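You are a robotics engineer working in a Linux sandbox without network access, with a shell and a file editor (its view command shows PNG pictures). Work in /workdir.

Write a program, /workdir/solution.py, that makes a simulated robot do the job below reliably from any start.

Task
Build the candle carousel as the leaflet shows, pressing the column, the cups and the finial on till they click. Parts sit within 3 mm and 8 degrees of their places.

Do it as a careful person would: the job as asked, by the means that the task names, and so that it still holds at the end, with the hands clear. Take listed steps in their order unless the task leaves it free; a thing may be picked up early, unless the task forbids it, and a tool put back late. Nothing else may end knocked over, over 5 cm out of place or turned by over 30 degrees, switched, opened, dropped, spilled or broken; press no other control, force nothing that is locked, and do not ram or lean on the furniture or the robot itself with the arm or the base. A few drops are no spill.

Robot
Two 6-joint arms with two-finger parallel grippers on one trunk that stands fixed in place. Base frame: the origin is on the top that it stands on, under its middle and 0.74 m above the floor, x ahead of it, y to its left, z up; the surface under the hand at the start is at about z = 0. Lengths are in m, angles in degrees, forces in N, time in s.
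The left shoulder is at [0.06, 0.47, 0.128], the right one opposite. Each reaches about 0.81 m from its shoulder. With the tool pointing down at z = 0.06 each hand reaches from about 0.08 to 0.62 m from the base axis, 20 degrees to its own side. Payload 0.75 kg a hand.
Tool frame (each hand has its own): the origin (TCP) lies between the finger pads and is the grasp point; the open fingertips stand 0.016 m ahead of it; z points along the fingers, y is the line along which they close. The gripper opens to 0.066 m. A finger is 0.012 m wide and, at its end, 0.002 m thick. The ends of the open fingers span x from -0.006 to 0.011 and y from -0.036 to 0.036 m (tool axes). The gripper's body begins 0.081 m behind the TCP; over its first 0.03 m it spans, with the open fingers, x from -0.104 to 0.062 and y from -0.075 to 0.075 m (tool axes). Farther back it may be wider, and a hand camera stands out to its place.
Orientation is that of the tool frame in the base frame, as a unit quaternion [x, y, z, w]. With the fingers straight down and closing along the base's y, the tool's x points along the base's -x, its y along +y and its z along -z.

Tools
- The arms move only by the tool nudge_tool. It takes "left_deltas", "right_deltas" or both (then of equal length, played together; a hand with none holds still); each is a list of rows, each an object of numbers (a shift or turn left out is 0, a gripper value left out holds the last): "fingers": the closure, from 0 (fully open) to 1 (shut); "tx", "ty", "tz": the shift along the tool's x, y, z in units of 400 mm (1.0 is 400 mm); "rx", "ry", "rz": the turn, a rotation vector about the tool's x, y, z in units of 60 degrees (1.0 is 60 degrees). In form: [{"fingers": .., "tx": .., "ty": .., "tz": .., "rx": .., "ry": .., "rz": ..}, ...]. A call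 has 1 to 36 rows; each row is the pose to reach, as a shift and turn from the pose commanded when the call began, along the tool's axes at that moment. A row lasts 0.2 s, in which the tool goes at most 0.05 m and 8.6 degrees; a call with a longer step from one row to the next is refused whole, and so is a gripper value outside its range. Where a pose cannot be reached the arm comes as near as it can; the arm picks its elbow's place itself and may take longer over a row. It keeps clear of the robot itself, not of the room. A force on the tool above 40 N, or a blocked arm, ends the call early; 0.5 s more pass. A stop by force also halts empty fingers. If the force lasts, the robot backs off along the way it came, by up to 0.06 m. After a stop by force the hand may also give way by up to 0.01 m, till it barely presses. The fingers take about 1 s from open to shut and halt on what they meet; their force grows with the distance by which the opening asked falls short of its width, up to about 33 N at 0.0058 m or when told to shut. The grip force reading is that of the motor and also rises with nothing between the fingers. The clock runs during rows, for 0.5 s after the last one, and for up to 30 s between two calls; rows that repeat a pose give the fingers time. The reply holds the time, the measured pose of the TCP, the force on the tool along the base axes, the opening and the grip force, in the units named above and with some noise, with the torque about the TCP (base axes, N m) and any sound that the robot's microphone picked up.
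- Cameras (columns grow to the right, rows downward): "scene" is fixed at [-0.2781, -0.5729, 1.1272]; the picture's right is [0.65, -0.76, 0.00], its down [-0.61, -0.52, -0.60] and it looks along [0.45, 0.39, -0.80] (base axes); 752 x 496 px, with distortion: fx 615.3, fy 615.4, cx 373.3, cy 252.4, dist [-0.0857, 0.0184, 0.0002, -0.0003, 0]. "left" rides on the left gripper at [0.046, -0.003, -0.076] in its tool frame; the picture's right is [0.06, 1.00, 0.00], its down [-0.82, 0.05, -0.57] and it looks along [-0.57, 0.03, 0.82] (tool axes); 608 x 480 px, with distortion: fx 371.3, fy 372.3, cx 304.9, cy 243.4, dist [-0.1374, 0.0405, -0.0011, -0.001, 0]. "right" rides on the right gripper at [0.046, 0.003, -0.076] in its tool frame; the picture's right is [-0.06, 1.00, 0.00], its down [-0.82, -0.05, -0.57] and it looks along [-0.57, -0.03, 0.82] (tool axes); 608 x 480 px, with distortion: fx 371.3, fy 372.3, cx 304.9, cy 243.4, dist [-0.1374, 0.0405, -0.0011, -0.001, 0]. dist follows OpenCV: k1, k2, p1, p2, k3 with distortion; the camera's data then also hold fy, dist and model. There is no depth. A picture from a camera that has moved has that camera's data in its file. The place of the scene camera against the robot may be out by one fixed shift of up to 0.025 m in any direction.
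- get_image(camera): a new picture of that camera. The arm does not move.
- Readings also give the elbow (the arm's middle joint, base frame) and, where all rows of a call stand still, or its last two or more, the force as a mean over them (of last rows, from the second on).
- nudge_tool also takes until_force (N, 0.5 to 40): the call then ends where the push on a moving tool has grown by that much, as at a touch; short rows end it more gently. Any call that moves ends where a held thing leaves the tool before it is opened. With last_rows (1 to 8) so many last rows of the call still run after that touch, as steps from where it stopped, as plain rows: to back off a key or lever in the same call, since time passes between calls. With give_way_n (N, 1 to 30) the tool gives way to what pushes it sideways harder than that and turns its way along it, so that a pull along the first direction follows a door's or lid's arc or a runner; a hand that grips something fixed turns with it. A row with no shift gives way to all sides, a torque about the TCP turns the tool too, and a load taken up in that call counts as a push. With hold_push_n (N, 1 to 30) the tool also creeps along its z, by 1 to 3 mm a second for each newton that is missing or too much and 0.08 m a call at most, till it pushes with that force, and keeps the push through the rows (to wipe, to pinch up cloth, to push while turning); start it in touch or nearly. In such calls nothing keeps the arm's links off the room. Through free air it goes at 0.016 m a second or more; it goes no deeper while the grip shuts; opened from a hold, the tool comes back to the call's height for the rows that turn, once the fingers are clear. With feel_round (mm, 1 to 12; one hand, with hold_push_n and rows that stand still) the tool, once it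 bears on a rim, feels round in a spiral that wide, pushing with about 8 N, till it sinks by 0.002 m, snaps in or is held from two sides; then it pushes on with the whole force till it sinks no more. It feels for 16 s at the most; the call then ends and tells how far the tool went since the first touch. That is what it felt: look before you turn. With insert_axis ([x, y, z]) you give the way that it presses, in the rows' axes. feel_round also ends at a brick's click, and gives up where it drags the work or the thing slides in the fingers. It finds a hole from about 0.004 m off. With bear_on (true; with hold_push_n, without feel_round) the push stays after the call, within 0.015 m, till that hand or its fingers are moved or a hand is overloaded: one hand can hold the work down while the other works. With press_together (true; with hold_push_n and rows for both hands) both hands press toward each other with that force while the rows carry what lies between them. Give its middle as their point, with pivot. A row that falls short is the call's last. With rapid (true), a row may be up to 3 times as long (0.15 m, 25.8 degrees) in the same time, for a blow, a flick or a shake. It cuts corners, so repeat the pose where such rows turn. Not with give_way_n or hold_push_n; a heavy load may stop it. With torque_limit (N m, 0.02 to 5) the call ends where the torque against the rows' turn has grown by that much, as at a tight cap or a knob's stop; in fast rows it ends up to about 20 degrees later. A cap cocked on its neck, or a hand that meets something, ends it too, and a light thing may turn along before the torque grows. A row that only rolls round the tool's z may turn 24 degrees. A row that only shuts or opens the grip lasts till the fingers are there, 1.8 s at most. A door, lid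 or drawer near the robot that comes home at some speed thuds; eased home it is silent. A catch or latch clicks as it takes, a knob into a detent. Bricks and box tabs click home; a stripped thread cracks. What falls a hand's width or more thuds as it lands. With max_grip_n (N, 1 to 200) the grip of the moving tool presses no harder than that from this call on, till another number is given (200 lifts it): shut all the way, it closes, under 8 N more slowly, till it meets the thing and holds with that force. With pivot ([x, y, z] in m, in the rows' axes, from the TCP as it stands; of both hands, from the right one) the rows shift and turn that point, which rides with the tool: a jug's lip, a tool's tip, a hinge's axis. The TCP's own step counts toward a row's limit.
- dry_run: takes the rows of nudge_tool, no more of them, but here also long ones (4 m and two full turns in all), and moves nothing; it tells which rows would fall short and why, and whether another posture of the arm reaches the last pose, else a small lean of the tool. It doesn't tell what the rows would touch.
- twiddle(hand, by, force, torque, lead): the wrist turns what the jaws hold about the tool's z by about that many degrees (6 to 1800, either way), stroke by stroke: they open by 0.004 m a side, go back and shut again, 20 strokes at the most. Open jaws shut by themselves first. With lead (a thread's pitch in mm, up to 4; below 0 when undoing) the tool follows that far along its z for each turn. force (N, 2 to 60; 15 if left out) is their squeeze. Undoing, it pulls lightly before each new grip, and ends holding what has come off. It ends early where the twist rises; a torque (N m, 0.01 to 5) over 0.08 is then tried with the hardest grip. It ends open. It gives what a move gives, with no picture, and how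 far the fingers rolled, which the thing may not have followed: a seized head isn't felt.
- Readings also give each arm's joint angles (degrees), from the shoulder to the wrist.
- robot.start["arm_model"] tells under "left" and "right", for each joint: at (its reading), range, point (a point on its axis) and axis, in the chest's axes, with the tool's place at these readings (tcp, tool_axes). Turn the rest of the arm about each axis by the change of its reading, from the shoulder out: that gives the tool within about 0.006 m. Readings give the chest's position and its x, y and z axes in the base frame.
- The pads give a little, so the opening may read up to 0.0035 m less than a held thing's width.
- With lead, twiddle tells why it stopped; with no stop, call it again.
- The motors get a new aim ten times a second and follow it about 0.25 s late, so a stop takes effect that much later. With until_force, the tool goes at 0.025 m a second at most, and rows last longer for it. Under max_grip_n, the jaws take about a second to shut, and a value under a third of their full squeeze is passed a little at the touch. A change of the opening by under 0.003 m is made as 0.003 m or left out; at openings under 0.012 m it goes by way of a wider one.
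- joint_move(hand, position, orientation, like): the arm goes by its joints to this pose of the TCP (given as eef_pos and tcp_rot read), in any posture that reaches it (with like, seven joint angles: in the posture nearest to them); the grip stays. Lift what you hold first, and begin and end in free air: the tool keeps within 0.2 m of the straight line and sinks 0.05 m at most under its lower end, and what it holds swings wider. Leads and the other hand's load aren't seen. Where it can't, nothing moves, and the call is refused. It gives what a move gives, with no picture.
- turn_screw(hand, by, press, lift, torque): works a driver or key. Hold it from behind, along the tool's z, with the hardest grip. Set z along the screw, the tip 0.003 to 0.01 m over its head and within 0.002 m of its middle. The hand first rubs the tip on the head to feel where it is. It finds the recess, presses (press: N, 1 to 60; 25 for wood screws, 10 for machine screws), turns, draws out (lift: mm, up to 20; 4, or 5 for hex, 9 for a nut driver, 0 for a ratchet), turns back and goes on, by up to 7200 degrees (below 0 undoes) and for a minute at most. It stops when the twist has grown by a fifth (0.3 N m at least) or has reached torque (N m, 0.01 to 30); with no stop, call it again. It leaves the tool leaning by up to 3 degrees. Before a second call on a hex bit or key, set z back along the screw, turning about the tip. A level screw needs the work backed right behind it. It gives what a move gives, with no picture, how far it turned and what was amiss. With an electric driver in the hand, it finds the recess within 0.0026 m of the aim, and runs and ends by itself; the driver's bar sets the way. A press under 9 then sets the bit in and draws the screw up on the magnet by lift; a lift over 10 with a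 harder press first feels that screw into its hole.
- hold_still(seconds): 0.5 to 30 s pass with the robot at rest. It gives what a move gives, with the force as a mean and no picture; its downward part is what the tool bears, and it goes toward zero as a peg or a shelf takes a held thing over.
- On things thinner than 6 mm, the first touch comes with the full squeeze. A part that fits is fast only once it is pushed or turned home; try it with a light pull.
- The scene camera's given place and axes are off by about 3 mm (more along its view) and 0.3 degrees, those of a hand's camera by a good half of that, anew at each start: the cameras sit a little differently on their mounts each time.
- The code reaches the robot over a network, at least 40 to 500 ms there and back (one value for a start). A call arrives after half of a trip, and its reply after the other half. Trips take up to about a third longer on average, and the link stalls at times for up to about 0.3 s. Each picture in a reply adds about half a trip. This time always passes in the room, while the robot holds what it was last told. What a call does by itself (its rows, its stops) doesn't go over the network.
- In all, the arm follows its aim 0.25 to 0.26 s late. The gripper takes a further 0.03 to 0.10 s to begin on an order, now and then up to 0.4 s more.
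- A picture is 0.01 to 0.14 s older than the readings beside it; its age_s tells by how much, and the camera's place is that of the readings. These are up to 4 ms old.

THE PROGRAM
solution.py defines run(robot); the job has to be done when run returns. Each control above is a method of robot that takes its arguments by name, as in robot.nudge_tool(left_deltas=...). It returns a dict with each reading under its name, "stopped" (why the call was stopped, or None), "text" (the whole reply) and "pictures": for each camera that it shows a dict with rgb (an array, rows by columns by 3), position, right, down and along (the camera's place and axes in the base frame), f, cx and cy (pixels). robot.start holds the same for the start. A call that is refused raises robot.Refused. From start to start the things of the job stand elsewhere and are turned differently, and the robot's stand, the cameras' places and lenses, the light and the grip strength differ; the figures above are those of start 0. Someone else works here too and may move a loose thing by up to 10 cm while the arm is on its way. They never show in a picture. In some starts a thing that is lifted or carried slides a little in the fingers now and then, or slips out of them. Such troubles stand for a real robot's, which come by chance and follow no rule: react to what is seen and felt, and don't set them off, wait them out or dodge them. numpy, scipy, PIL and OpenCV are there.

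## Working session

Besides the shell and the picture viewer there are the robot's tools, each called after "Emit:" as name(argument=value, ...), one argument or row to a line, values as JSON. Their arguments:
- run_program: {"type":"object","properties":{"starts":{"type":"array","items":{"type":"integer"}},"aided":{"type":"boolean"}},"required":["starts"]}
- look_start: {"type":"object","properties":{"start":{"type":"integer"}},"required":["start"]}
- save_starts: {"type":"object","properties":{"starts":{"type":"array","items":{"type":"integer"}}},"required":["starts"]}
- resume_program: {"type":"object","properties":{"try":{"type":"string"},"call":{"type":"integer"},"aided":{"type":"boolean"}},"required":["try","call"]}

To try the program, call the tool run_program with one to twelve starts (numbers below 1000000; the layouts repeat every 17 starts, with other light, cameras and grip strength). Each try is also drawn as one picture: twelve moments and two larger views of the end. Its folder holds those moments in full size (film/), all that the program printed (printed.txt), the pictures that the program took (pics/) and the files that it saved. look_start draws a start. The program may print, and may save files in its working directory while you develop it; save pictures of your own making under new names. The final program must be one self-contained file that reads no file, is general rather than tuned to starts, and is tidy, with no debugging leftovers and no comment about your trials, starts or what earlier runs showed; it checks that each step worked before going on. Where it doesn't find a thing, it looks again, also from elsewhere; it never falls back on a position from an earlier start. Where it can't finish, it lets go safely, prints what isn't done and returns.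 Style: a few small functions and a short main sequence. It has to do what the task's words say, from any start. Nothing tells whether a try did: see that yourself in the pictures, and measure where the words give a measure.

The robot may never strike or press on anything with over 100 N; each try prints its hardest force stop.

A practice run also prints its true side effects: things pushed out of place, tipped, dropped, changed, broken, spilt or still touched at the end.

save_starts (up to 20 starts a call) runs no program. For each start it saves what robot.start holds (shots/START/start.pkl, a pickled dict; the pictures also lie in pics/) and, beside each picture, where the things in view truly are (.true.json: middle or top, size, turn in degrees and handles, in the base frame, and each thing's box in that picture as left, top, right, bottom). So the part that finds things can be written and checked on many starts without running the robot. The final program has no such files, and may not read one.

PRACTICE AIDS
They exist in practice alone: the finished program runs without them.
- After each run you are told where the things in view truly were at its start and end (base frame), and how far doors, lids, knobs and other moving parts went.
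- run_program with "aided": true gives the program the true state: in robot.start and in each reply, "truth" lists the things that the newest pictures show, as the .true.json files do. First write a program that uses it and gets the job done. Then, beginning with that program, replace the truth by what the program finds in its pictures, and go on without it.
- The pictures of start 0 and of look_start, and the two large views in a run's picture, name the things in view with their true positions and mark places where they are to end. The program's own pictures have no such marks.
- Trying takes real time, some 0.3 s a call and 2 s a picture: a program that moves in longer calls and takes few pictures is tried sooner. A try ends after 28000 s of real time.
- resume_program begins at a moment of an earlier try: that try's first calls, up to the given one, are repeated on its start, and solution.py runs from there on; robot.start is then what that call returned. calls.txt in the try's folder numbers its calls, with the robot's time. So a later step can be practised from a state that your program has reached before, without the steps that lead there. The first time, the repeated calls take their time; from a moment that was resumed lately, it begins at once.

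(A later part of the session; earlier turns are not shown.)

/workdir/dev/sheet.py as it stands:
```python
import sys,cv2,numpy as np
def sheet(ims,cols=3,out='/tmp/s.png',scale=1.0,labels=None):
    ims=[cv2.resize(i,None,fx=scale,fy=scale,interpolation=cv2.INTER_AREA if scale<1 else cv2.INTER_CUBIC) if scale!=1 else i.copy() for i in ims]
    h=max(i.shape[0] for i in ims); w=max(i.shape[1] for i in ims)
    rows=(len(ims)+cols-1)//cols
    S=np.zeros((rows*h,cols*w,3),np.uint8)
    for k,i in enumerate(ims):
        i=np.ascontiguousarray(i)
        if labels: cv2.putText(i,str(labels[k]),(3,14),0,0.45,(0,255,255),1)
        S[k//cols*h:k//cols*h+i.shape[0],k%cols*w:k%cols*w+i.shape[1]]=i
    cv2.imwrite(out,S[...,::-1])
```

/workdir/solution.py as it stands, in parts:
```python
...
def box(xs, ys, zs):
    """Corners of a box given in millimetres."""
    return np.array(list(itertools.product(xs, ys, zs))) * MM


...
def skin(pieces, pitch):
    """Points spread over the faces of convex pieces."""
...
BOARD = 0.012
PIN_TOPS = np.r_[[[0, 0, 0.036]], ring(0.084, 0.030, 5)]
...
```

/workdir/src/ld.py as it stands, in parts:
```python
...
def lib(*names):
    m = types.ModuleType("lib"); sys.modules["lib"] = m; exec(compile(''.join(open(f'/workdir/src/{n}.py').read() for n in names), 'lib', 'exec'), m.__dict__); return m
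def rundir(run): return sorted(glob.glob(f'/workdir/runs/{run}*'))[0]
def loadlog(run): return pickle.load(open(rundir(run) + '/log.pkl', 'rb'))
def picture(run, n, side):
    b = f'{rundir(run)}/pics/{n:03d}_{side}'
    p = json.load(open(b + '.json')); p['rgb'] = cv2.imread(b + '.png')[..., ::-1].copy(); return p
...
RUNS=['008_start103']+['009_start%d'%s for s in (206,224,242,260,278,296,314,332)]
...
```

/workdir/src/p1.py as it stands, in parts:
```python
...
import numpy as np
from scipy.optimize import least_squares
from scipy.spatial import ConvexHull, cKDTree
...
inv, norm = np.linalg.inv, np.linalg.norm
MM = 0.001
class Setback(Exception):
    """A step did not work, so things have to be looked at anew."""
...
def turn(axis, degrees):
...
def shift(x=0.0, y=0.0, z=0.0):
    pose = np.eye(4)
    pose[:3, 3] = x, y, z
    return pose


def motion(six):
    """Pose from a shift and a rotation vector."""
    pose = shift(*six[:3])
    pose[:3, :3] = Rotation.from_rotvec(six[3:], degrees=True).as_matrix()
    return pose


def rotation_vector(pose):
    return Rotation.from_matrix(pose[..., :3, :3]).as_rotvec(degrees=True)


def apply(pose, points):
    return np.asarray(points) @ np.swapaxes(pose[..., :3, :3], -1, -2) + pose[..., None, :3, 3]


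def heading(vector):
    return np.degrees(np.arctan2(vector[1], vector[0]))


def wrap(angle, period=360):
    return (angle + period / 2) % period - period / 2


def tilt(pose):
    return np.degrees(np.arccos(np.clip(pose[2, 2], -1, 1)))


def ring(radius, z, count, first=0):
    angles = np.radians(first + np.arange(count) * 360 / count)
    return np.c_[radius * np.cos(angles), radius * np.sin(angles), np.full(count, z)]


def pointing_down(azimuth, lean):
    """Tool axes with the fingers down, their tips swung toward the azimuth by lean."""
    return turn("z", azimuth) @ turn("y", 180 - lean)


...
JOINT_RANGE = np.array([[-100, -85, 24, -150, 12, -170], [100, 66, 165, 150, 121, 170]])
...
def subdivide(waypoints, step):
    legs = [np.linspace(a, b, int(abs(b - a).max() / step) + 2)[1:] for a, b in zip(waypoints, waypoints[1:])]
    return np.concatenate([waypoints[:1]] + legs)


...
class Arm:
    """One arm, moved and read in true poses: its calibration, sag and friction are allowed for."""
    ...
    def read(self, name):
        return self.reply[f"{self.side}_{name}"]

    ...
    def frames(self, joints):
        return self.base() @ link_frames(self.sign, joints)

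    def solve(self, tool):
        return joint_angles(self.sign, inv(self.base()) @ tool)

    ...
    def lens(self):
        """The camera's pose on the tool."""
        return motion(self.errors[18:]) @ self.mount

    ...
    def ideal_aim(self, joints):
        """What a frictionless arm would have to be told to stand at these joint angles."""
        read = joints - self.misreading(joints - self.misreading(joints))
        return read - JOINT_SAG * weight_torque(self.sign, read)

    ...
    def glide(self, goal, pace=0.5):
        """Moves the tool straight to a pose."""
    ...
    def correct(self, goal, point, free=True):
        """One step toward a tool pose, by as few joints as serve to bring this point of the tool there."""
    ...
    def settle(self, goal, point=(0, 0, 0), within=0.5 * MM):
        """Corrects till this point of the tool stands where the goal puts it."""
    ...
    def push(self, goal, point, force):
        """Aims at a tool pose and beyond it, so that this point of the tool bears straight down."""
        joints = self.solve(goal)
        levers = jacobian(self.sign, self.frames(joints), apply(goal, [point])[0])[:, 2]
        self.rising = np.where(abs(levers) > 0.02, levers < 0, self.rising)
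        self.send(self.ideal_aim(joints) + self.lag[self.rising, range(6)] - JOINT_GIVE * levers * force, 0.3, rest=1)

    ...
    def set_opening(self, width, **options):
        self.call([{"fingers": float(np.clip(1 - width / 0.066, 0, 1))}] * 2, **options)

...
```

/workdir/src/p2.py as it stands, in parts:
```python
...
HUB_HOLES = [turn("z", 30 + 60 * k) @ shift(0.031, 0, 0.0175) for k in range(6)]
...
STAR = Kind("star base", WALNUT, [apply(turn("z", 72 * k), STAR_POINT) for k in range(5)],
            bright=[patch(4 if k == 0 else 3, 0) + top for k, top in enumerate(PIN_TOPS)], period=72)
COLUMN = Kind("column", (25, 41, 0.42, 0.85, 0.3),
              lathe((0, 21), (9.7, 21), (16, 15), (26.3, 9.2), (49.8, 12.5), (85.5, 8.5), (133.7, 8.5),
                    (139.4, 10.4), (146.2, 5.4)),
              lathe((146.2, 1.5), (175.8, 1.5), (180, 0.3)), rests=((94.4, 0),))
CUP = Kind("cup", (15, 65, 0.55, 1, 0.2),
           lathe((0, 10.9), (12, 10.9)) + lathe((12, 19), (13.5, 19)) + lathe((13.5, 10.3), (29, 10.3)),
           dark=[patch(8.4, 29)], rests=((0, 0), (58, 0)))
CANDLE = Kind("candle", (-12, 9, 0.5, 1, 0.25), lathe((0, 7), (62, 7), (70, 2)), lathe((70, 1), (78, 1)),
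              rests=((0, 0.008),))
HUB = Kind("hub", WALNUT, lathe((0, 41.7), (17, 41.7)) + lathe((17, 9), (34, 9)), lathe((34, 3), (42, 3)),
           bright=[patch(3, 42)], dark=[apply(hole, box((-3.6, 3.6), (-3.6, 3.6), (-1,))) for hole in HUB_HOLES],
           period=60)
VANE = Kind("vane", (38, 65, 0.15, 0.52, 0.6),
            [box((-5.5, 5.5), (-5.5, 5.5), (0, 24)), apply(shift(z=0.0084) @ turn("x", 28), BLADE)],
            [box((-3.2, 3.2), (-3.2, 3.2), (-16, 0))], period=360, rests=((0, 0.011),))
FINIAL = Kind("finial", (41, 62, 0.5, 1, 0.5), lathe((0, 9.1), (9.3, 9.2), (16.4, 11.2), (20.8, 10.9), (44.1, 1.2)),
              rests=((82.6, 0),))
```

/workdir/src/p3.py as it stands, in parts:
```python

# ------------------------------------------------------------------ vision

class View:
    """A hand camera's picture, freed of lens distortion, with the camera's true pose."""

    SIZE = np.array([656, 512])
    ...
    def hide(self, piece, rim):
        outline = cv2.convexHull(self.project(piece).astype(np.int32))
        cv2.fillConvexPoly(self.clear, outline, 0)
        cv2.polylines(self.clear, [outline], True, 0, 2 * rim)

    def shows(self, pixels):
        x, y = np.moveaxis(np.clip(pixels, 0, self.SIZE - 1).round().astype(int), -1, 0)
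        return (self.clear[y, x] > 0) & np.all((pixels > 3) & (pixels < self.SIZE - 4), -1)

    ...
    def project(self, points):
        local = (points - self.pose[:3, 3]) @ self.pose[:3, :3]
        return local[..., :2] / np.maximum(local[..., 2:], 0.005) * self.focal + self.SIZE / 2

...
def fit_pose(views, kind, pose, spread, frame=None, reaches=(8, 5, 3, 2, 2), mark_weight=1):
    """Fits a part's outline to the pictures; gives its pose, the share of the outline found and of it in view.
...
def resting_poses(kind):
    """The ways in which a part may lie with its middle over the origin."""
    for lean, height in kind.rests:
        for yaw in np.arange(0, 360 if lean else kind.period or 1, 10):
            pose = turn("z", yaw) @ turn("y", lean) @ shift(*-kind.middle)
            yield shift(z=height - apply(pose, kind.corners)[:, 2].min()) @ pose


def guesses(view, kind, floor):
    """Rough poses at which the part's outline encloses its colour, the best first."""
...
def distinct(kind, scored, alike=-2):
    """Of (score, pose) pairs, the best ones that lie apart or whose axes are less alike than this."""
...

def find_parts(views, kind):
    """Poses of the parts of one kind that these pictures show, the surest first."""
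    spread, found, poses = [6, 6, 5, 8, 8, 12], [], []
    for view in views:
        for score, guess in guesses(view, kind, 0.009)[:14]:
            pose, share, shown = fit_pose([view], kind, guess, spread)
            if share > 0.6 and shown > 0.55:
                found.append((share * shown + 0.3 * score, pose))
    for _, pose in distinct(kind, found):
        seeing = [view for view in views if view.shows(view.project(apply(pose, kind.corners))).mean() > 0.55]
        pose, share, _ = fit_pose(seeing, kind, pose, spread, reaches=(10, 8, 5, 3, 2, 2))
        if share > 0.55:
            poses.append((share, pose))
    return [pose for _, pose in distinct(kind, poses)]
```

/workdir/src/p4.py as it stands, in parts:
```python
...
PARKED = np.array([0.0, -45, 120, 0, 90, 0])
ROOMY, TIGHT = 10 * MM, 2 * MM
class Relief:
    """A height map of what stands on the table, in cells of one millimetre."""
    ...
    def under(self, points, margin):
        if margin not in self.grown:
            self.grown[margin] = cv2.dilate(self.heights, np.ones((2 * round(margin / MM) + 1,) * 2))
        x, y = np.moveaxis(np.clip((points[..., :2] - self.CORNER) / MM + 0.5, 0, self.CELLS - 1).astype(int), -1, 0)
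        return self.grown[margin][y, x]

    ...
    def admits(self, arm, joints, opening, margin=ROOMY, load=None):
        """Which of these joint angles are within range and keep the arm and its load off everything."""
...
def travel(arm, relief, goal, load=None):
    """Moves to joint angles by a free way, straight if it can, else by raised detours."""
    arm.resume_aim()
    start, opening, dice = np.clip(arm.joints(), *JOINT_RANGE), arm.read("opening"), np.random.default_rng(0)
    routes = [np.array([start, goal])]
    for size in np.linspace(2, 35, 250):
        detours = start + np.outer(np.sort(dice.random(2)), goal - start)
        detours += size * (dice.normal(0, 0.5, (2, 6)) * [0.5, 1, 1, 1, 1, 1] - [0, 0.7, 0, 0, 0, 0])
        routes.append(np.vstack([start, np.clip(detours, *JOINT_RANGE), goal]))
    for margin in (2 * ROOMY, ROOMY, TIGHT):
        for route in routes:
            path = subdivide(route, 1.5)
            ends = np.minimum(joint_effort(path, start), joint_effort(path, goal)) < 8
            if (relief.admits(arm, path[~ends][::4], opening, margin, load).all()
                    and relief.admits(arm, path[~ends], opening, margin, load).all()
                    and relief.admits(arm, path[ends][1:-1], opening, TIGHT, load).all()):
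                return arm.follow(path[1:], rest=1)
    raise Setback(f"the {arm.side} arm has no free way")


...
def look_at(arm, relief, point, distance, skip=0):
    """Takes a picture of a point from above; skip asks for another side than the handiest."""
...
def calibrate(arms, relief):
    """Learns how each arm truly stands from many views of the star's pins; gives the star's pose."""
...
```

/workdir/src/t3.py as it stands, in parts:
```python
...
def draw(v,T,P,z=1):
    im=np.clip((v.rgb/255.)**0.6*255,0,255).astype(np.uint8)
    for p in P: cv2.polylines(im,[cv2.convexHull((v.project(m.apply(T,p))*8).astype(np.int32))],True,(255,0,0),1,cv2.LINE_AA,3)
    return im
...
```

```bash
cd /workdir/src; python - <<'EOF'
s=open('p3.py').read()
a=s.index('def find_parts')
s=s[:a]+'''def sightings(view, kind):
    """(score, pose) of each part of one kind that a picture seems to show."""
    found = []
    for score, guess in guesses(view, kind, 0.009)[:14]:
        pose, share, shown = fit_pose([view], kind, guess, UNKNOWN)
        if share > 0.6 and shown > 0.5:
            found.append((share * shown + 0.3 * score, pose))
    return found


def confirmed(views, kind, found):
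    """Poses of the sightings that hold up in all pictures which show them, the surest first."""
    poses = []
    for score, pose in distinct(kind, found):
        shares = np.array([view.shows(view.project(apply(pose, kind.corners))).mean() for view in views])
        seeing = [view for view, share in zip(views, shares) if share >= min(0.6, shares.max())]
        pose, share, _ = fit_pose(seeing, kind, pose, UNKNOWN, reaches=(10, 8, 5, 3, 2, 2))
        if share > 0.6 and score + share > 1.4:
            poses.append((score + share, pose))
    return [pose for _, pose in distinct(kind, poses)]
'''
s=s.replace('''# ------------------------------------------------------------------ vision
''','''# ------------------------------------------------------------------ vision

UNKNOWN, FAMILIAR = (6, 6, 5, 8, 8, 12), (3, 3, 2, 3, 3, 4)     # how far poses may be out, in mm and degrees

''')
open('p3.py','w').write(s)
s=open('p4.py').read()
s=s.replace('''    for margin in (2 * ROOMY, ROOMY, TIGHT):
        for route in routes:
            path = subdivide(route, 1.5)
''','''    for margin in (2 * ROOMY, ROOMY, TIGHT):
        for route in routes:
            path = subdivide(route, 1.5)
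            heights = arm.frames(path)[:, -1, 2, 3]
''').replace('''            if (relief.admits(arm, path[~ends][::4]''','''            if (heights.min() > min(heights[0] - 0.005, heights[-1] - 0.005, 0.12)
                    and relief.admits(arm, path[~ends][::4]''')
open('p4.py','w').write(s)
s=open('p1.py').read()
s=s.replace('import least_squares','import least_squares, linear_sum_assignment')
open('p1.py','w').write(s)
EOF
cat > p5.py <<'EOF'


# ------------------------------------------------------------ the workshop

STOCK = {COLUMN: 1, CUP: 5, CANDLE: 5, HUB: 1, VANE: 6, FINIAL: 1}
BOARD_EDGES, LEAFLET = (-0.122, 0.2), 0.213     # along x from the star's place on the board


class Part:
    """A part or the seat for one; with a host, it moves along with that."""

    def __init__(self, kind, offset, host=None):
        self.kind, self.offset, self.host = kind, offset, host

    @property
    def pose(self):
        return self.host.pose @ self.offset if self.host else self.offset

    @pose.setter
    def pose(self, pose):
        self.offset = inv(self.host.pose) @ pose if self.host else pose

    def middle(self):
        return apply(self.pose, [self.kind.middle])[0]

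    def pieces(self):
        return [apply(self.pose, piece) for piece in self.kind.pieces + self.kind.bright]


def levelled(kind, pose):
    """The same pose of a round part with its y axis level."""
    return pose if kind.period else shift(*pose[:3, 3]) @ turn("z", heading(pose[:, 2])) @ turn("y", tilt(pose))


def racks_under(parts):
    """The racks that hold the rows of standing candles and vanes."""
    standing = [part for part in parts if part.kind in (CANDLE, VANE) and tilt(part.pose) < 20]
    racks = []
    for one, other in itertools.combinations(standing, 2):
        along = (other.pose - one.pose)[:2, 3]
        if one.kind is other.kind and norm(along) < 0.07:
            corners = box((-24, norm(along) / MM + 24), (-24, 24), (0, 40))
            racks.append(apply(shift(*one.pose[:2, 3]) @ turn("z", heading(along)), corners))
    return racks


class Workshop:
    """The two arms and all that is known of the things on the table."""

    def __init__(self, robot):
        self.arms = [Arm(robot, "left"), Arm(robot, "right")]
        self.loose, self.built, self.racks, self.kit, self.busy = [], [], [], np.array([0.26, 0]), None

    def relief(self, without=(), floor=BOARD):
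        pieces = [piece for part in self.loose + self.built if part not in without for piece in part.pieces()]
        return Relief(pieces + self.racks, floor, self.kit[0] + LEAFLET)

    def use(self, arm):
        """Parks the other arm, so that only one at a time is over the work."""
        if self.busy not in (arm, None):
            travel(self.busy, self.relief(), PARKED)
        self.busy = arm

    def prepare(self):
        high = self.relief(floor=0.11)
        for arm in self.arms:
            travel(arm, high, PARKED)
        self.star = Part(STAR, calibrate(self.arms, high))
        self.built, self.kit = [self.star], self.star.pose[:2, 3]
        self.search(list(STOCK))
        self.racks = racks_under(self.loose)

    def missing(self, kind):
        return STOCK.get(kind, 1) - sum(part.kind is kind for part in self.loose + self.built)

    def search(self, kinds, near=None):
        """Looks over the table, from other sides if need be, till no part of these kinds is missing."""
        spots = [np.array([x, self.kit[1] + y, 0.03]) for y in (0.07, 0.2, 0.33, -0.07, -0.2, -0.33, -0.44)
                 for x in self.kit[0] + np.array([-0.09, 0.11])]
        if near is not None:
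            spots = sorted(spots + [near], key=lambda spot: norm(spot - near))
        views, found, known = [], {kind: [] for kind in kinds}, list(self.loose)
        for skip, spot in itertools.product(range(3), spots):
            arm = self.arms[int(spot[1] < 0)]
            self.use(arm)
            try:
                views.append(look_at(arm, self.relief(floor=0.11), spot + [0.02 * skip, 0.04 * (skip % 2), 0], 0.3, skip))
            except Setback:
                continue
            self.loose = list(known)
            for kind in kinds:
                found[kind] += sightings(views[-1], kind)
                for pose in confirmed(views, kind, found[kind]):
                    part = Part(kind, levelled(kind, pose))
                    if self.missing(kind) and part.middle()[0] < self.kit[0] + LEAFLET + 0.02 and all(
                            norm(part.middle() - other.middle()) > 0.02 for other in self.loose + self.built):
                        self.loose.append(part)
            if len(views) > 1 and not any(self.missing(kind) for kind in kinds):
                return


# ---------------------------------------------------------------- handling

@dataclass
class Handling:
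    """How a kind of part is taken and fitted; lengths in metres."""
    heights: tuple      # places along its axis where the pads may take it
    pad: float          # how far ahead of the tool's origin that place lies
    width: float        # its thickness there
    leans: tuple        # angles between the fingers and its axis, the best first
    entry: float        # how far it sinks from the first touch to its seat
    clicks: bool = False


UPRIGHT_LEANS = (0, -15, 15, -30, 30, -45, 45)
HANDLING = {
    COLUMN: Handling((0.1, 0.085, 0.115, 0.07), 0.01, 0.018, (-60, -52, -68, -45, -76, -85), 0.014, True),
    CUP: Handling((0.024,), 0.009, 0.0206, UPRIGHT_LEANS, 0.008, True),
    CANDLE: Handling((0.05,), 0.008, 0.014, UPRIGHT_LEANS, 0.0155),
    HUB: Handling((0.028,), 0.009, 0.018, UPRIGHT_LEANS, 0.025),
    VANE: Handling((0.02,), 0.011, 0.011, UPRIGHT_LEANS, 0.016),
    FINIAL: Handling((0.0185,), 0.01, 0.022, (45, 55, -45, 35, -55, 65, -35, -65), 0.008, True),
}
PAD_X, SLACK, STAND_OFF, LIFT = 0.0028, 0.014, 0.055, 0.04


def grips(kind):
    """Tool poses in a part's frame, by height and lean, then by turns that look the same, then by the others."""
    how = HANDLING[kind]
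    spins = np.arange(0, 360, 90 if kind is VANE else 15).reshape(int(360 / (kind.period or 15)), -1)
    tools = [shift(z=height) @ pointing_down(spins, lean) @ shift(-PAD_X, 0, -how.pad)
             for height in how.heights for lean in how.leans]
    ranks = [0.15 * height + 0.1 * lean for height in range(len(how.heights)) for lean in range(len(how.leans))]
    return np.array(tools), np.array(ranks)[:, None]


def awkwardness(arm, relief, kind, tools):
    """What it costs to take or leave a part with each of these tool poses; infinite if it cannot be done."""
    shape, tools, opening = tools.shape[:-2], tools.reshape(-1, 4, 4), HANDLING[kind].width + SLACK
    joints = arm.solve(tools)
    usable, room = abs(tools[:, 2, 1]) < 0.3, np.full(joints.shape, np.inf)
    for poses in (tools, tools @ shift(z=-0.02), tools @ shift(z=-STAND_OFF), shift(z=LIFT) @ tools):
        angles = arm.solve(poses)
        usable[usable] = relief.admits(arm, angles[usable], opening, TIGHT)
        usable &= abs(angles - joints).max(1) < 40
        room = np.fmin(room, np.minimum(angles - JOINT_RANGE[0], JOINT_RANGE[1] - angles))
    costs = (np.maximum(0, 1 - room / [10, 10, 18, 60, 20, 15]) ** 2).sum(1) + 6 * abs(tools[:, 2, 1])
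    for margin in (4 * MM, 8 * MM):
        costs[usable] += 0.5 * ~relief.admits(arm, arm.solve(shift(z=margin) @ tools[usable]), opening, margin)
    return np.where(usable, costs, np.inf).reshape(shape)


def floor_under(part):
    return min(BOARD, apply(part.pose, part.kind.corners)[:, 2].min())


def grip_costs(shop, part):
    """The awkwardness of every grip on a part, for both arms."""
    relief, tools = shop.relief([part], floor_under(part)), part.pose @ grips(part.kind)[0]
    return np.array([awkwardness(arm, relief, part.kind, tools) for arm in shop.arms])


def best_move(kind, taking, leaving):
    """The cost, arm number and grip of the handiest way to bring a part from one place to another."""
    tools, ranks = grips(kind)
    costs = taking + (leaving.min(2) + ranks)[:, :, None]
    best = np.unravel_index(costs.argmin(), costs.shape)
    return costs[best], best[0], tools[best[1:]]


def resting_places(shop, part):
    """Free places on the board or the table where a part could be laid down to be taken anew."""
    relief, places = shop.relief([part], 0), []
    rests = [pose for pose in resting_poses(part.kind)][:36 if part.kind.rests[0][0] else 1][::3]
    for x, y, rest in itertools.product(np.arange(0.13, 0.5, 0.03), np.arange(-0.3, 0.31, 0.05), rests):
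        points = apply(shift(x, y) @ rest, part.kind.corners[::5])
        span = points[:, 0] - shop.kit[0]
        on_board = span.min() > BOARD_EDGES[0] + 0.01 and span.max() < BOARD_EDGES[1] - 0.01
        if (on_board or span.max() < BOARD_EDGES[0] - 0.01) and relief.under(points, 2 * ROOMY).max() < 0.005:
            places.append(Part(part.kind, levelled(part.kind, shift(x, y, BOARD * on_board) @ rest)))
    return sorted(places, key=lambda place: norm(place.middle()[:2] - [0.15, 0]))


def next_move(shop, seats):
    """Picks a loose part, where it goes, the arm and the grip; by way of another place if it cannot go directly."""
    kind = seats[0].kind
    parts = [part for part in shop.loose if part.kind is kind]
    if not parts:
        raise Setback(f"no {kind.name} is to be seen")
    taking, leaving = [grip_costs(shop, part) for part in parts], [grip_costs(shop, seat) for seat in seats]
    moves = [[best_move(kind, one, other) for other in leaving] for one in taking]
    costs = np.minimum([[move[0] for move in row] for row in moves], 99)
    for p, s in sorted(zip(*linear_sum_assignment(costs)), key=lambda pair: -costs[pair]):
        if costs[p, s] < 4:
            return parts[p], seats[s], *moves[p][s][1:]
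        options = [(costs[p, s] - 2, seats[s], moves[p][s])] if costs[p, s] < 99 else []
        for place in seats if kind in (CANDLE, VANE) else resting_places(shop, parts[p])[:80]:
            between = grip_costs(shop, place)
            first, second = best_move(kind, taking[p], between), best_move(kind, between, leaving[s])
            if first[0] + second[0] < 99 and place is not seats[s]:
                options.append((first[0] + second[0], place if place not in seats else Part(kind, place.offset, place.host), first))
            if len(options) > 8:
                break
        if options:
            _, place, move = min(options, key=lambda option: option[0])
            return parts[p], place, *move[1:]
    raise Setback(f"no hand can bring a {kind.name} to its seat")


def open_wide(arm, relief, joints):
    """Opens the fingers as far as there is room, for a better view."""
    for opening in (0.066, 0.054, 0.044):
        if relief.admits(arm, joints, opening, 3 * TIGHT)[0]:
            return arm.set_opening(opening)


def refit(shop, part, views, spread=FAMILIAR):
    """Updates a loose part's pose from close by, or looks for it if it is gone."""
    pose, share, shown = fit_pose(views, part.kind, part.pose, spread, reaches=(14, 9, 5, 3, 2, 2))
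    say("refit", part.kind.name, f"{share:.2f} {shown:.2f}", (pose - part.pose)[:3, 3] / MM, show(pose), draw=(views[-1], part.kind, pose))
    if share < 0.55:
        shop.loose.remove(part)
        raise Setback(f"a {part.kind.name} is not where it was")
    part.pose = pose


def nearest_grip(part, tool, grip):
    """The tool pose for a grip, turned about a round part's axis to lie nearest to the given one."""
    tools = part.pose @ turn("z", np.arange(0, 360, part.kind.period or 1)) @ grip
    return tools[norm(rotation_vector(inv(tool) @ tools), axis=1).argmin()]


def squared(kind, held):
    """The pose in the hand that a part takes when the pads close on it."""
    pad = np.array([PAD_X, 0, HANDLING[kind].pad])
    height = apply(inv(held), [pad])[0, 2]
    axis = held[:3, 2]
    swing = np.cross(axis, axis * [1, 0, 1] / norm(axis[::2]))
    centre = apply(held, [[0, 0, height]])[0]
    held = shift(*centre * [1, 0, 1]) @ motion(np.r_[0, 0, 0, np.degrees(swing)]) @ shift(*-centre) @ held
    return held @ turn("z", wrap(heading(held[1, :2]), 90)) if kind is VANE else held


def check_hold(arm, kind, held):
    """Measures how a part lies in the hand; gives that pose and the picture with the part masked."""
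    if arm.read("opening") < HANDLING[kind].width - 6 * MM:
        raise Setback(f"the {kind.name} is not in the hand")
    view = arm.look()
    tool = view.pose @ inv(arm.lens())
    frame = np.eye(4)
    frame[:3] = np.c_[np.cross([0, 1, 0], held[:3, 2]), [0, 1, 0], held[:3, 2], [PAD_X, 0, HANDLING[kind].pad]]
    frame[:3, :3] = Rotation.from_matrix(frame[:3, :3]).as_matrix()
    pose, share, shown = fit_pose([view], kind, tool @ held, (1.5, 0.7, 1.5, 0.7, 3, 2 * bool(kind.period)), tool @ frame,
                                  reaches=(16, 10, 6, 4, 3, 2))
    change = inv(held) @ inv(tool) @ pose
    say("hold", kind.name, f"{share:.2f} {shown:.2f} open {arm.read('opening')}", (inv(tool) @ pose - held)[:3, 3] / MM, rotation_vector(inv(tool) @ pose @ inv(held)), draw=(view, kind, pose))
    for piece in kind.pieces:
        view.hide(apply(pose, piece), 4)
    return inv(tool) @ pose, view


def take(shop, arm, part, grip):
    """Picks a loose part up; gives its pose in the hand."""
    kind, relief, tool = part.kind, shop.relief([part], floor_under(part)), part.pose @ grip
    opening, above = HANDLING[kind].width + SLACK, arm.solve(tool @ shift(z=-STAND_OFF))
    arm.set_opening(opening)
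    travel(arm, shop.relief(), above)
    open_wide(arm, relief, above)
    views = [arm.look()]
    refit(shop, part, views)
    tool = nearest_grip(part, tool, grip)
    arm.set_opening(opening)
    arm.glide(tool @ shift(z=-0.02))
    views.append(arm.look())
    refit(shop, part, views[-2:])
    tool = nearest_grip(part, tool, grip)
    arm.settle(tool @ shift(z=-0.015), within=1.5 * MM)
    arm.glide(tool @ shift(z=-0.002), 0.25)
    arm.settle(tool, within=0.8 * MM)
    say("grasp err", (inv(tool) @ arm.tool())[:3, 3] / MM)
    arm.set_opening(0)
    held = squared(kind, inv(arm.tool()) @ part.pose)
    say("closed", arm.read("opening"), arm.read("finger_force"), (inv(tool) @ arm.tool())[:3, 3] / MM)
    shop.loose.remove(part)
    arm.glide(shift(z=LIFT) @ tool, 0.25)
    return held


def best_spin(shop, arm, seat, held):
    """The seat's pose, turned about its axis as far as the part allows to suit the arm."""
    poses = seat.pose @ turn("z", np.arange(0, 360, seat.kind.period or 5))
    costs = awkwardness(arm, shop.relief(floor=floor_under(seat)), seat.kind, poses @ inv(held))
    if np.isinf(costs.min()):
        raise Setback(f"the {seat.kind.name} cannot be set down as it is held")
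    return inv(seat.pose) @ poses[costs.argmin()]


def spy_on_host(shop, arm, seat, tool, view, load):
    """Moves to where the camera sees the seat past the held part, and takes a picture."""
    offsets = np.array(list(itertools.product((0, -20, -40, -60), (0, 30, -30, 60, -60, 90, -90), (0, -30, -60, -90)))) * MM
    tools = np.array([tool @ shift(*offset) for offset in offsets])
    rim = apply(seat.pose, np.r_[ring(0.022, 0, 12), ring(0.008, HANDLING[seat.kind].entry, 12)])
    seen = []
    for camera in tools @ arm.lens():
        view.pose = camera
        seen.append(view.shows(view.project(rim)).mean())
    relief, joints = shop.relief(), arm.solve(tools)
    merit = np.where(relief.admits(arm, joints, arm.read("opening"), ROOMY, load), seen - 2 * norm(offsets, axis=1), -9)
    say("spy", offsets[merit.argmax()] / MM, seen[merit.argmax()], merit.max())
    if merit.max() == -9:
        raise Setback(f"the seat of the {seat.kind.name} cannot be looked at")
    travel(arm, relief, joints[merit.argmax()], load)


def refit_host(shop, host, view):
    spread = {STAR: (3, 3, 1, 0.1, 0.1, 2), CUP: (3, 3, 1, 1, 1, 0), COLUMN: (3, 3, 1, 1, 1, 0), HUB: (4, 4, 2, 3, 3, 10)}
    pose, share, shown = fit_pose([view], host.kind, host.pose, spread[host.kind], reaches=(16, 10, 6, 4, 3, 2, 2), mark_weight=5)
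    say("host", host.kind.name, f"{share:.2f} {shown:.2f}", (pose - host.pose)[:3, 3] / MM, show(pose), draw=(view, host.kind, pose))
    if share < 0.4:
        raise Setback(f"the {host.kind.name} is not where it was")
    host.pose = pose


def insert(arm, kind, seat_pose, held):
    """Lowers the held part into its seat and presses it home."""
    how, low = HANDLING[kind], kind.corners[:, 2].min()

    def tool_at(height):
        return seat_pose @ shift(z=height) @ inv(held)

    def tip():
        return apply(held, [[0, 0, low]])[0]

    def gap():
        return apply(inv(seat_pose) @ arm.tool(), [tip()])[0] - [0, 0, low]

    arm.glide(tool_at(how.entry + 6 * MM), 0.25)
    held, _ = check_hold(arm, kind, held)
    n = STATE['n']
    arm.settle(tool_at(how.entry + 2.5 * MM), tip())
    say("hover", gap() / MM, STATE['n'] - n, arm.joints())
    for height in np.arange(how.entry - 1.5 * MM, -3 * MM, -3 * MM):
        arm.correct(tool_at(height), tip(), free=False)
        say(f"  down {height / MM:.1f}", gap() / MM, arm.read("wrist_force"))
        if gap()[2] > height + 4 * MM:
            break
    for force in (3, 6, 10, 15, 20, 25, 30) if how.clicks else (2, 4):
        arm.push(tool_at(gap()[2] - 1 * MM), tip(), force)
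        say(f"  push {force}", gap() / MM, arm.read("wrist_force"), arm.read("moment"), rotation_vector(arm.tool() @ inv(tool_at(0))))
        if "click" in arm.reply["text"]:
            break
    arm.send(arm.ideal_aim(arm.joints()), 0.3)
    say("  eased", gap() / MM, arm.read("wrist_force"))


def let_go(shop, arm, kind):
    arm.set_opening(HANDLING[kind].width + SLACK)
    arm.glide(arm.tool() @ shift(z=-STAND_OFF), 0.3)


def fit(shop, arm, seat, held):
    """Carries the held part to a seat, puts it in and lets go."""
    kind, how = seat.kind, HANDLING[seat.kind]
    held, view = check_hold(arm, kind, held)
    spin, load = best_spin(shop, arm, seat, held), apply(held, skin(kind.pieces, 6 * MM))
    if seat.host:
        spy_on_host(shop, arm, seat, shift(z=LIFT) @ seat.pose @ spin @ inv(held), view, load)
        held, view = check_hold(arm, kind, held)
        refit_host(shop, seat.host, view)
    travel(arm, shop.relief(floor=floor_under(seat)), arm.solve(shift(z=LIFT) @ seat.pose @ spin @ inv(held)), load)
    if seat.host:
        insert(arm, kind, seat.pose @ spin, held)
    else:
        tool = seat.pose @ spin @ inv(held)
        arm.glide(shift(z=4 * MM) @ tool, 0.25)
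        arm.push(tool, np.zeros(3), 0)
    let_go(shop, arm, kind)
    open_wide(arm, shop.relief(), arm.joints())
    view = arm.look()
    pose, share, shown = fit_pose([view], kind, seat.pose, FAMILIAR, reaches=(14, 9, 5, 3, 2, 2))
    say("placed", kind.name, f"{share:.2f} {shown:.2f}", (inv(seat.pose) @ pose)[:3, 3] / MM, rotation_vector(inv(seat.pose) @ pose), draw=(view, kind, pose))
    return pose


def fill(shop, seats):
    """Does one step of the leaflet."""
    while seats:
        part, seat, number, grip = next_move(shop, seats)
        arm = shop.arms[number]
        say("MOVE", part.kind.name, arm.side, "from", show(part.pose), "to", show(seat.pose), seat in seats, "lean", round(np.degrees(np.arctan2(-grip[2, 0], -grip[2, 2]))))
        shop.use(arm)
        pose = fit(shop, arm, seat, take(shop, arm, part, grip))
        if seat in seats:
            seats.remove(seat)
            shop.built.append(seat)
        else:
            shop.loose.append(Part(part.kind, levelled(part.kind, pose)))
        checkpoint(shop)


def leaflet_steps(star):
    column = Part(COLUMN, shift(z=0.022), star)
    cups = [Part(CUP, shift(*top[:2], 0.022), star) for top in PIN_TOPS[1:]]
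    hub = Part(HUB, shift(z=0.155), column)
    return [[column], cups, [Part(CANDLE, shift(z=0.0135), cup) for cup in cups], [hub],
            [Part(VANE, hole, hub) for hole in HUB_HOLES], [Part(FINIAL, shift(z=0.034), hub)]]
EOF
cat > dbg.py <<'EOF'


# ---------------------------------------------------------------- dev only
import pickle, time, os, traceback, sys
np.set_printoptions(precision=1, suppress=True, linewidth=220)
LOG = []
STATE = dict(n=0, t=0.0)
def say(*a, draw=None):
    open('say.txt', 'a').write(f"[{STATE['n']} {STATE['t']:.0f}s] " + ' '.join(map(str, a)) + '\n')
    if draw: LOG.append((draw[0].n, 'draw', dict(kind=draw[1].name, pose=draw[2].copy(), text=' '.join(map(str, a[:3]))), None))
def show(T):
    return f"{(T[:3,3]*1000).round(1)} t{tilt(T):.1f}@{heading(T[:,2]):.0f} y{heading(T[:,0]):.1f}"
class Spy:
    def __init__(s, robot): s.r = robot; s.start = robot.start; s.Refused = robot.Refused; s.truth = robot.start.get('truth')
    def __getattr__(s, name):
        def f(**kw):
            STATE['n'] += 1
            r = getattr(s.r, name)(**kw)
            if 'time' in r: STATE['t'] = r['time']
            if r.get('truth'): s.truth = r['truth']
            extra = [l for l in r['text'].split('\n') if l and not l.startswith(('time', 'left_', 'right_', 'chest', 'left joints', 'right joints'))]
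            if name != 'get_image' and (extra or r['stopped']): say('NOTE', name, r['stopped'] or '', extra)
            LOG.append((STATE['n'], name, kw, {k: v for k, v in r.items() if k not in ('pictures', 'text', 'arm_model')}))
            return r
        return f
_look = Arm.look
def look(self):
    v = _look(self); v.n = STATE['n']
    LOG.append((STATE['n'], 'view', dict(side=self.side, pose=v.pose.copy(), given=v.given, errors=self.errors.copy(), mount=self.mount, tool=self.tool(), opening=self.read('opening'), tag=STATE.get('tag')), None))
    return v
Arm.look = look
_send = Arm.send
def send(self, *a, **k):
    _send(self, *a, **k)
    LOG.append((STATE['n'], 'sent', dict(side=self.side, aim=self.aim.copy(), q=self.joints(), ideal=self.ideal_aim(self.joints()), by=sys._getframe(1).f_code.co_name), None))
Arm.send = send
def save(): pickle.dump(LOG, open('log.pkl', 'wb'))
def checkpoint(shop):
    d = dict(arms=[{k: v for k, v in a.__dict__.items() if k not in ('robot', 'reply')} for a in shop.arms], kit=shop.kit, racks=shop.racks,
             loose=[(p.kind.name, p.pose) for p in shop.loose], star=shop.star.pose, busy=shop.busy and shop.busy.side,
             built=[(i, p.offset) for i, p in enumerate(STATE.get('seats', [])) if p in shop.built], n=STATE['n'], t=STATE['t'])
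    LOG.append((STATE['n'], 'checkpoint', pickle.loads(pickle.dumps(d)), None)); say('checkpoint')
KINDS = {k.name: k for k in (STAR, COLUMN, CUP, CANDLE, HUB, VANE, FINIAL)}
def restore(shop, d):
    for a, s in zip(shop.arms, d['arms']): a.__dict__.update(s)
    shop.kit, shop.racks = d['kit'], d['racks']; shop.star = Part(STAR, d['star']); shop.built = [shop.star]
    shop.loose = [Part(KINDS[k], p) for k, p in d['loose']]; shop.busy = {a.side: a for a in shop.arms}.get(d['busy'])
    STATE['n'] = d['n']; steps = leaflet_steps(shop.star); STATE['seats'] = sum(steps, [])
    for i, off in d['built']: STATE['seats'][i].offset = off; shop.built.append(STATE['seats'][i])
    return [[p for p in st if p not in shop.built] for st in steps]
EOF
cat > x3.py <<'EOF'
RESUME = None
def run(robot):
    robot = Spy(robot); shop = Workshop(robot)
    try:
        if RESUME: steps = restore(shop, pickle.loads(RESUME))
        else:
            shop.prepare(); steps = leaflet_steps(shop.star); STATE['seats'] = sum(steps, [])
            say(show(shop.star.pose), {k.name: shop.missing(k) for k in STOCK}); checkpoint(shop)
        for seats in steps: fill(shop, seats)
    except Exception:
        say(traceback.format_exc()[-900:])
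    finally:
        save()
EOF
cat > mk.py <<'EOF'
import sys,pickle
from ld import *
s=''.join(open(f'/workdir/src/{n}.py').read() for n in ['p1','p2','p3','p4','p5','dbg',sys.argv[1]])
if len(sys.argv)>2:
    d=[e[2] for e in loadlog(sys.argv[2]) if e[1]=='checkpoint' and e[0]==int(sys.argv[3])][0]
    s=s.replace('RESUME = None','RESUME = '+repr(pickle.dumps(d)))
open('/workdir/solution.py','w').write(s); compile(s,'s','exec')
EOF
cat > t8.py <<'EOF'
from ld import *
import time,os
os.chdir('/tmp')
m=lib('p1','p2','p3','p4','p5','dbg'); m.say=lambda *a,**k:None
F={**pickle.load(open('/tmp/found0.pkl','rb')),**pickle.load(open('/tmp/found1.pkl','rb'))}
class R: start=pickle.load(open('/workdir/shots/0/start.pkl','rb'))
for r in [RUNS[int(a)] for a in sys.argv[1:]]:
    shop=m.Workshop(R); s=F[r,'star base'][0]; shop.star=m.Part(m.STAR,m.shift(*s[:2,3],.012)); shop.built=[shop.star]; shop.kit=s[:2,3]
    shop.loose=[m.Part(k,m.levelled(k,p)) for k in m.STOCK for p in F[r,k.name]]; shop.racks=m.racks_under(shop.loose); print(r,s[:2,3])
    for seats in m.leaflet_steps(shop.star):
        line=seats[0].kind.name; t=time.time()
        while seats:
            try: part,seat,a,g=m.next_move(shop,seats)
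            except m.Setback as e: line+=' !'+str(e); shop.built+=seats; break
            c=m.best_move(part.kind,m.grip_costs(shop,part),m.grip_costs(shop,seat))[0]
            shop.loose.remove(part); line+=f" {'LR'[a]}{np.degrees(np.arctan2(-g[2,0],-g[2,2])):.0f}({c:.1f})"
            if seat in seats: seats.remove(seat); shop.built.append(seat)
            else: shop.loose.append(m.Part(part.kind,seat.pose)); line+='*'+str((seat.middle()[:2]*1000).round())
        print('  ',line,round(time.time()-t),'s')
EOF
export OMP_NUM_THREADS=1; timeout 500 python t8.py 0 2 4 > /tmp/o0 2>&1 & timeout 500 python t8.py 1 5 7 > /tmp/o1 2>&1; wait; cat /tmp/o0 /tmp/o1
```

```text
008_start103 [0.3 0. ]
   column L-60(0.0) 1 s
   cup R-15(0.1) R-15(0.1) R0(0.0) R0(0.0) !no cup is to be seen 4 s
   candle R-45(0.5) L-15(0.4) L-15(0.1) L0(0.0) L0(0.0) 5 s
   hub R-30(0.3) 0 s
   vane L-30(0.4) L30(1.2) R-45(1.5) R-15(0.8) L-15(0.7) R-15(0.7) 1 s
   finial !no hand can bring a finial to its seat 3 s
009_start224 [ 0.3 -0.1]
   column R-60(1.6) 1 s
   cup R0(0.0) R0(0.0) R0(0.0) R0(0.0) !no cup is to be seen 4 s
   candle R-30(0.8) L-30(0.3) R-15(0.1) L0(0.0) L0(0.0) 5 s
   hub !no hub is to be seen 0 s
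   vane L45(0.9) L30(1.2) L-30(1.0) R0(0.8) R-15(0.7) R0(0.7) 2 s
   finial R-55(0.4) 0 s
009_start260 [0.3 0. ]
   column !no column is to be seen 0 s
   cup R-15(0.1) R0(0.0) R0(0.0) !no cup is to be seen 2 s
   candle R-45(0.5) L0(0.1) L-15(0.1) L0(0.1) L0(0.0) 3 s
   hub R-30(0.3) 0 s
   vane L-30(0.5) L15(1.0) R-45(1.8) L-15(0.8) R-15(0.7) R-15(0.7) 1 s
   finial !no hand can bring a finial to its seat 2 s
009_start206 [ 0.3 -0. ]
   column L-68(0.7) 1 s
   cup L-30(0.4) R0(0.1) R0(0.0) R0(0.0) R0(0.0) 3 s
   candle L-30(0.3) L-30(0.3) L0(0.0) L0(0.0) !no candle is to be seen 3 s
   hub R-15(0.1) 0 s
   vane L-30(0.7) R-30(1.0) L30(1.2) R15(1.0) R-15(0.8) !no hand can bring a vane to its seat 2 s
   finial !no hand can bring a finial to its seat 3 s
009_start278 [0.3 0.1]
   column L-68(0.4) 1 s
   cup R-30(0.3) L-15(0.2) R-15(0.1) R-15(0.1) !no cup is to be seen 3 s
   candle L0(0.2) L0(0.0) L0(0.0) L0(0.0) L0(0.0) 3 s
   hub L-30(0.3) 0 s
   vane R45(1.4)*[392.  72.] R45(1.7) L45(1.1) L-15(0.9) L-15(0.9) L-15(0.8) !no hand can bring a vane to its seat 4 s
   finial !no hand can bring a finial to its seat 3 s
009_start314 [0.3 0. ]
   column L-76(0.6) 1 s
   cup L-30(0.3) R-15(0.1) R-15(0.1) R0(0.0) R0(0.0) 4 s
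   candle R-45(0.5) L-15(0.1) L-15(0.1) L0(0.0) L0(0.0) 3 s
   hub R-30(0.3) 0 s
   vane L-30(0.5) L15(1.1) R-45(1.5) L-15(0.8) R-15(0.8) R-15(0.8) 1 s
   finial !no hand can bring a finial to its seat 2 s
```

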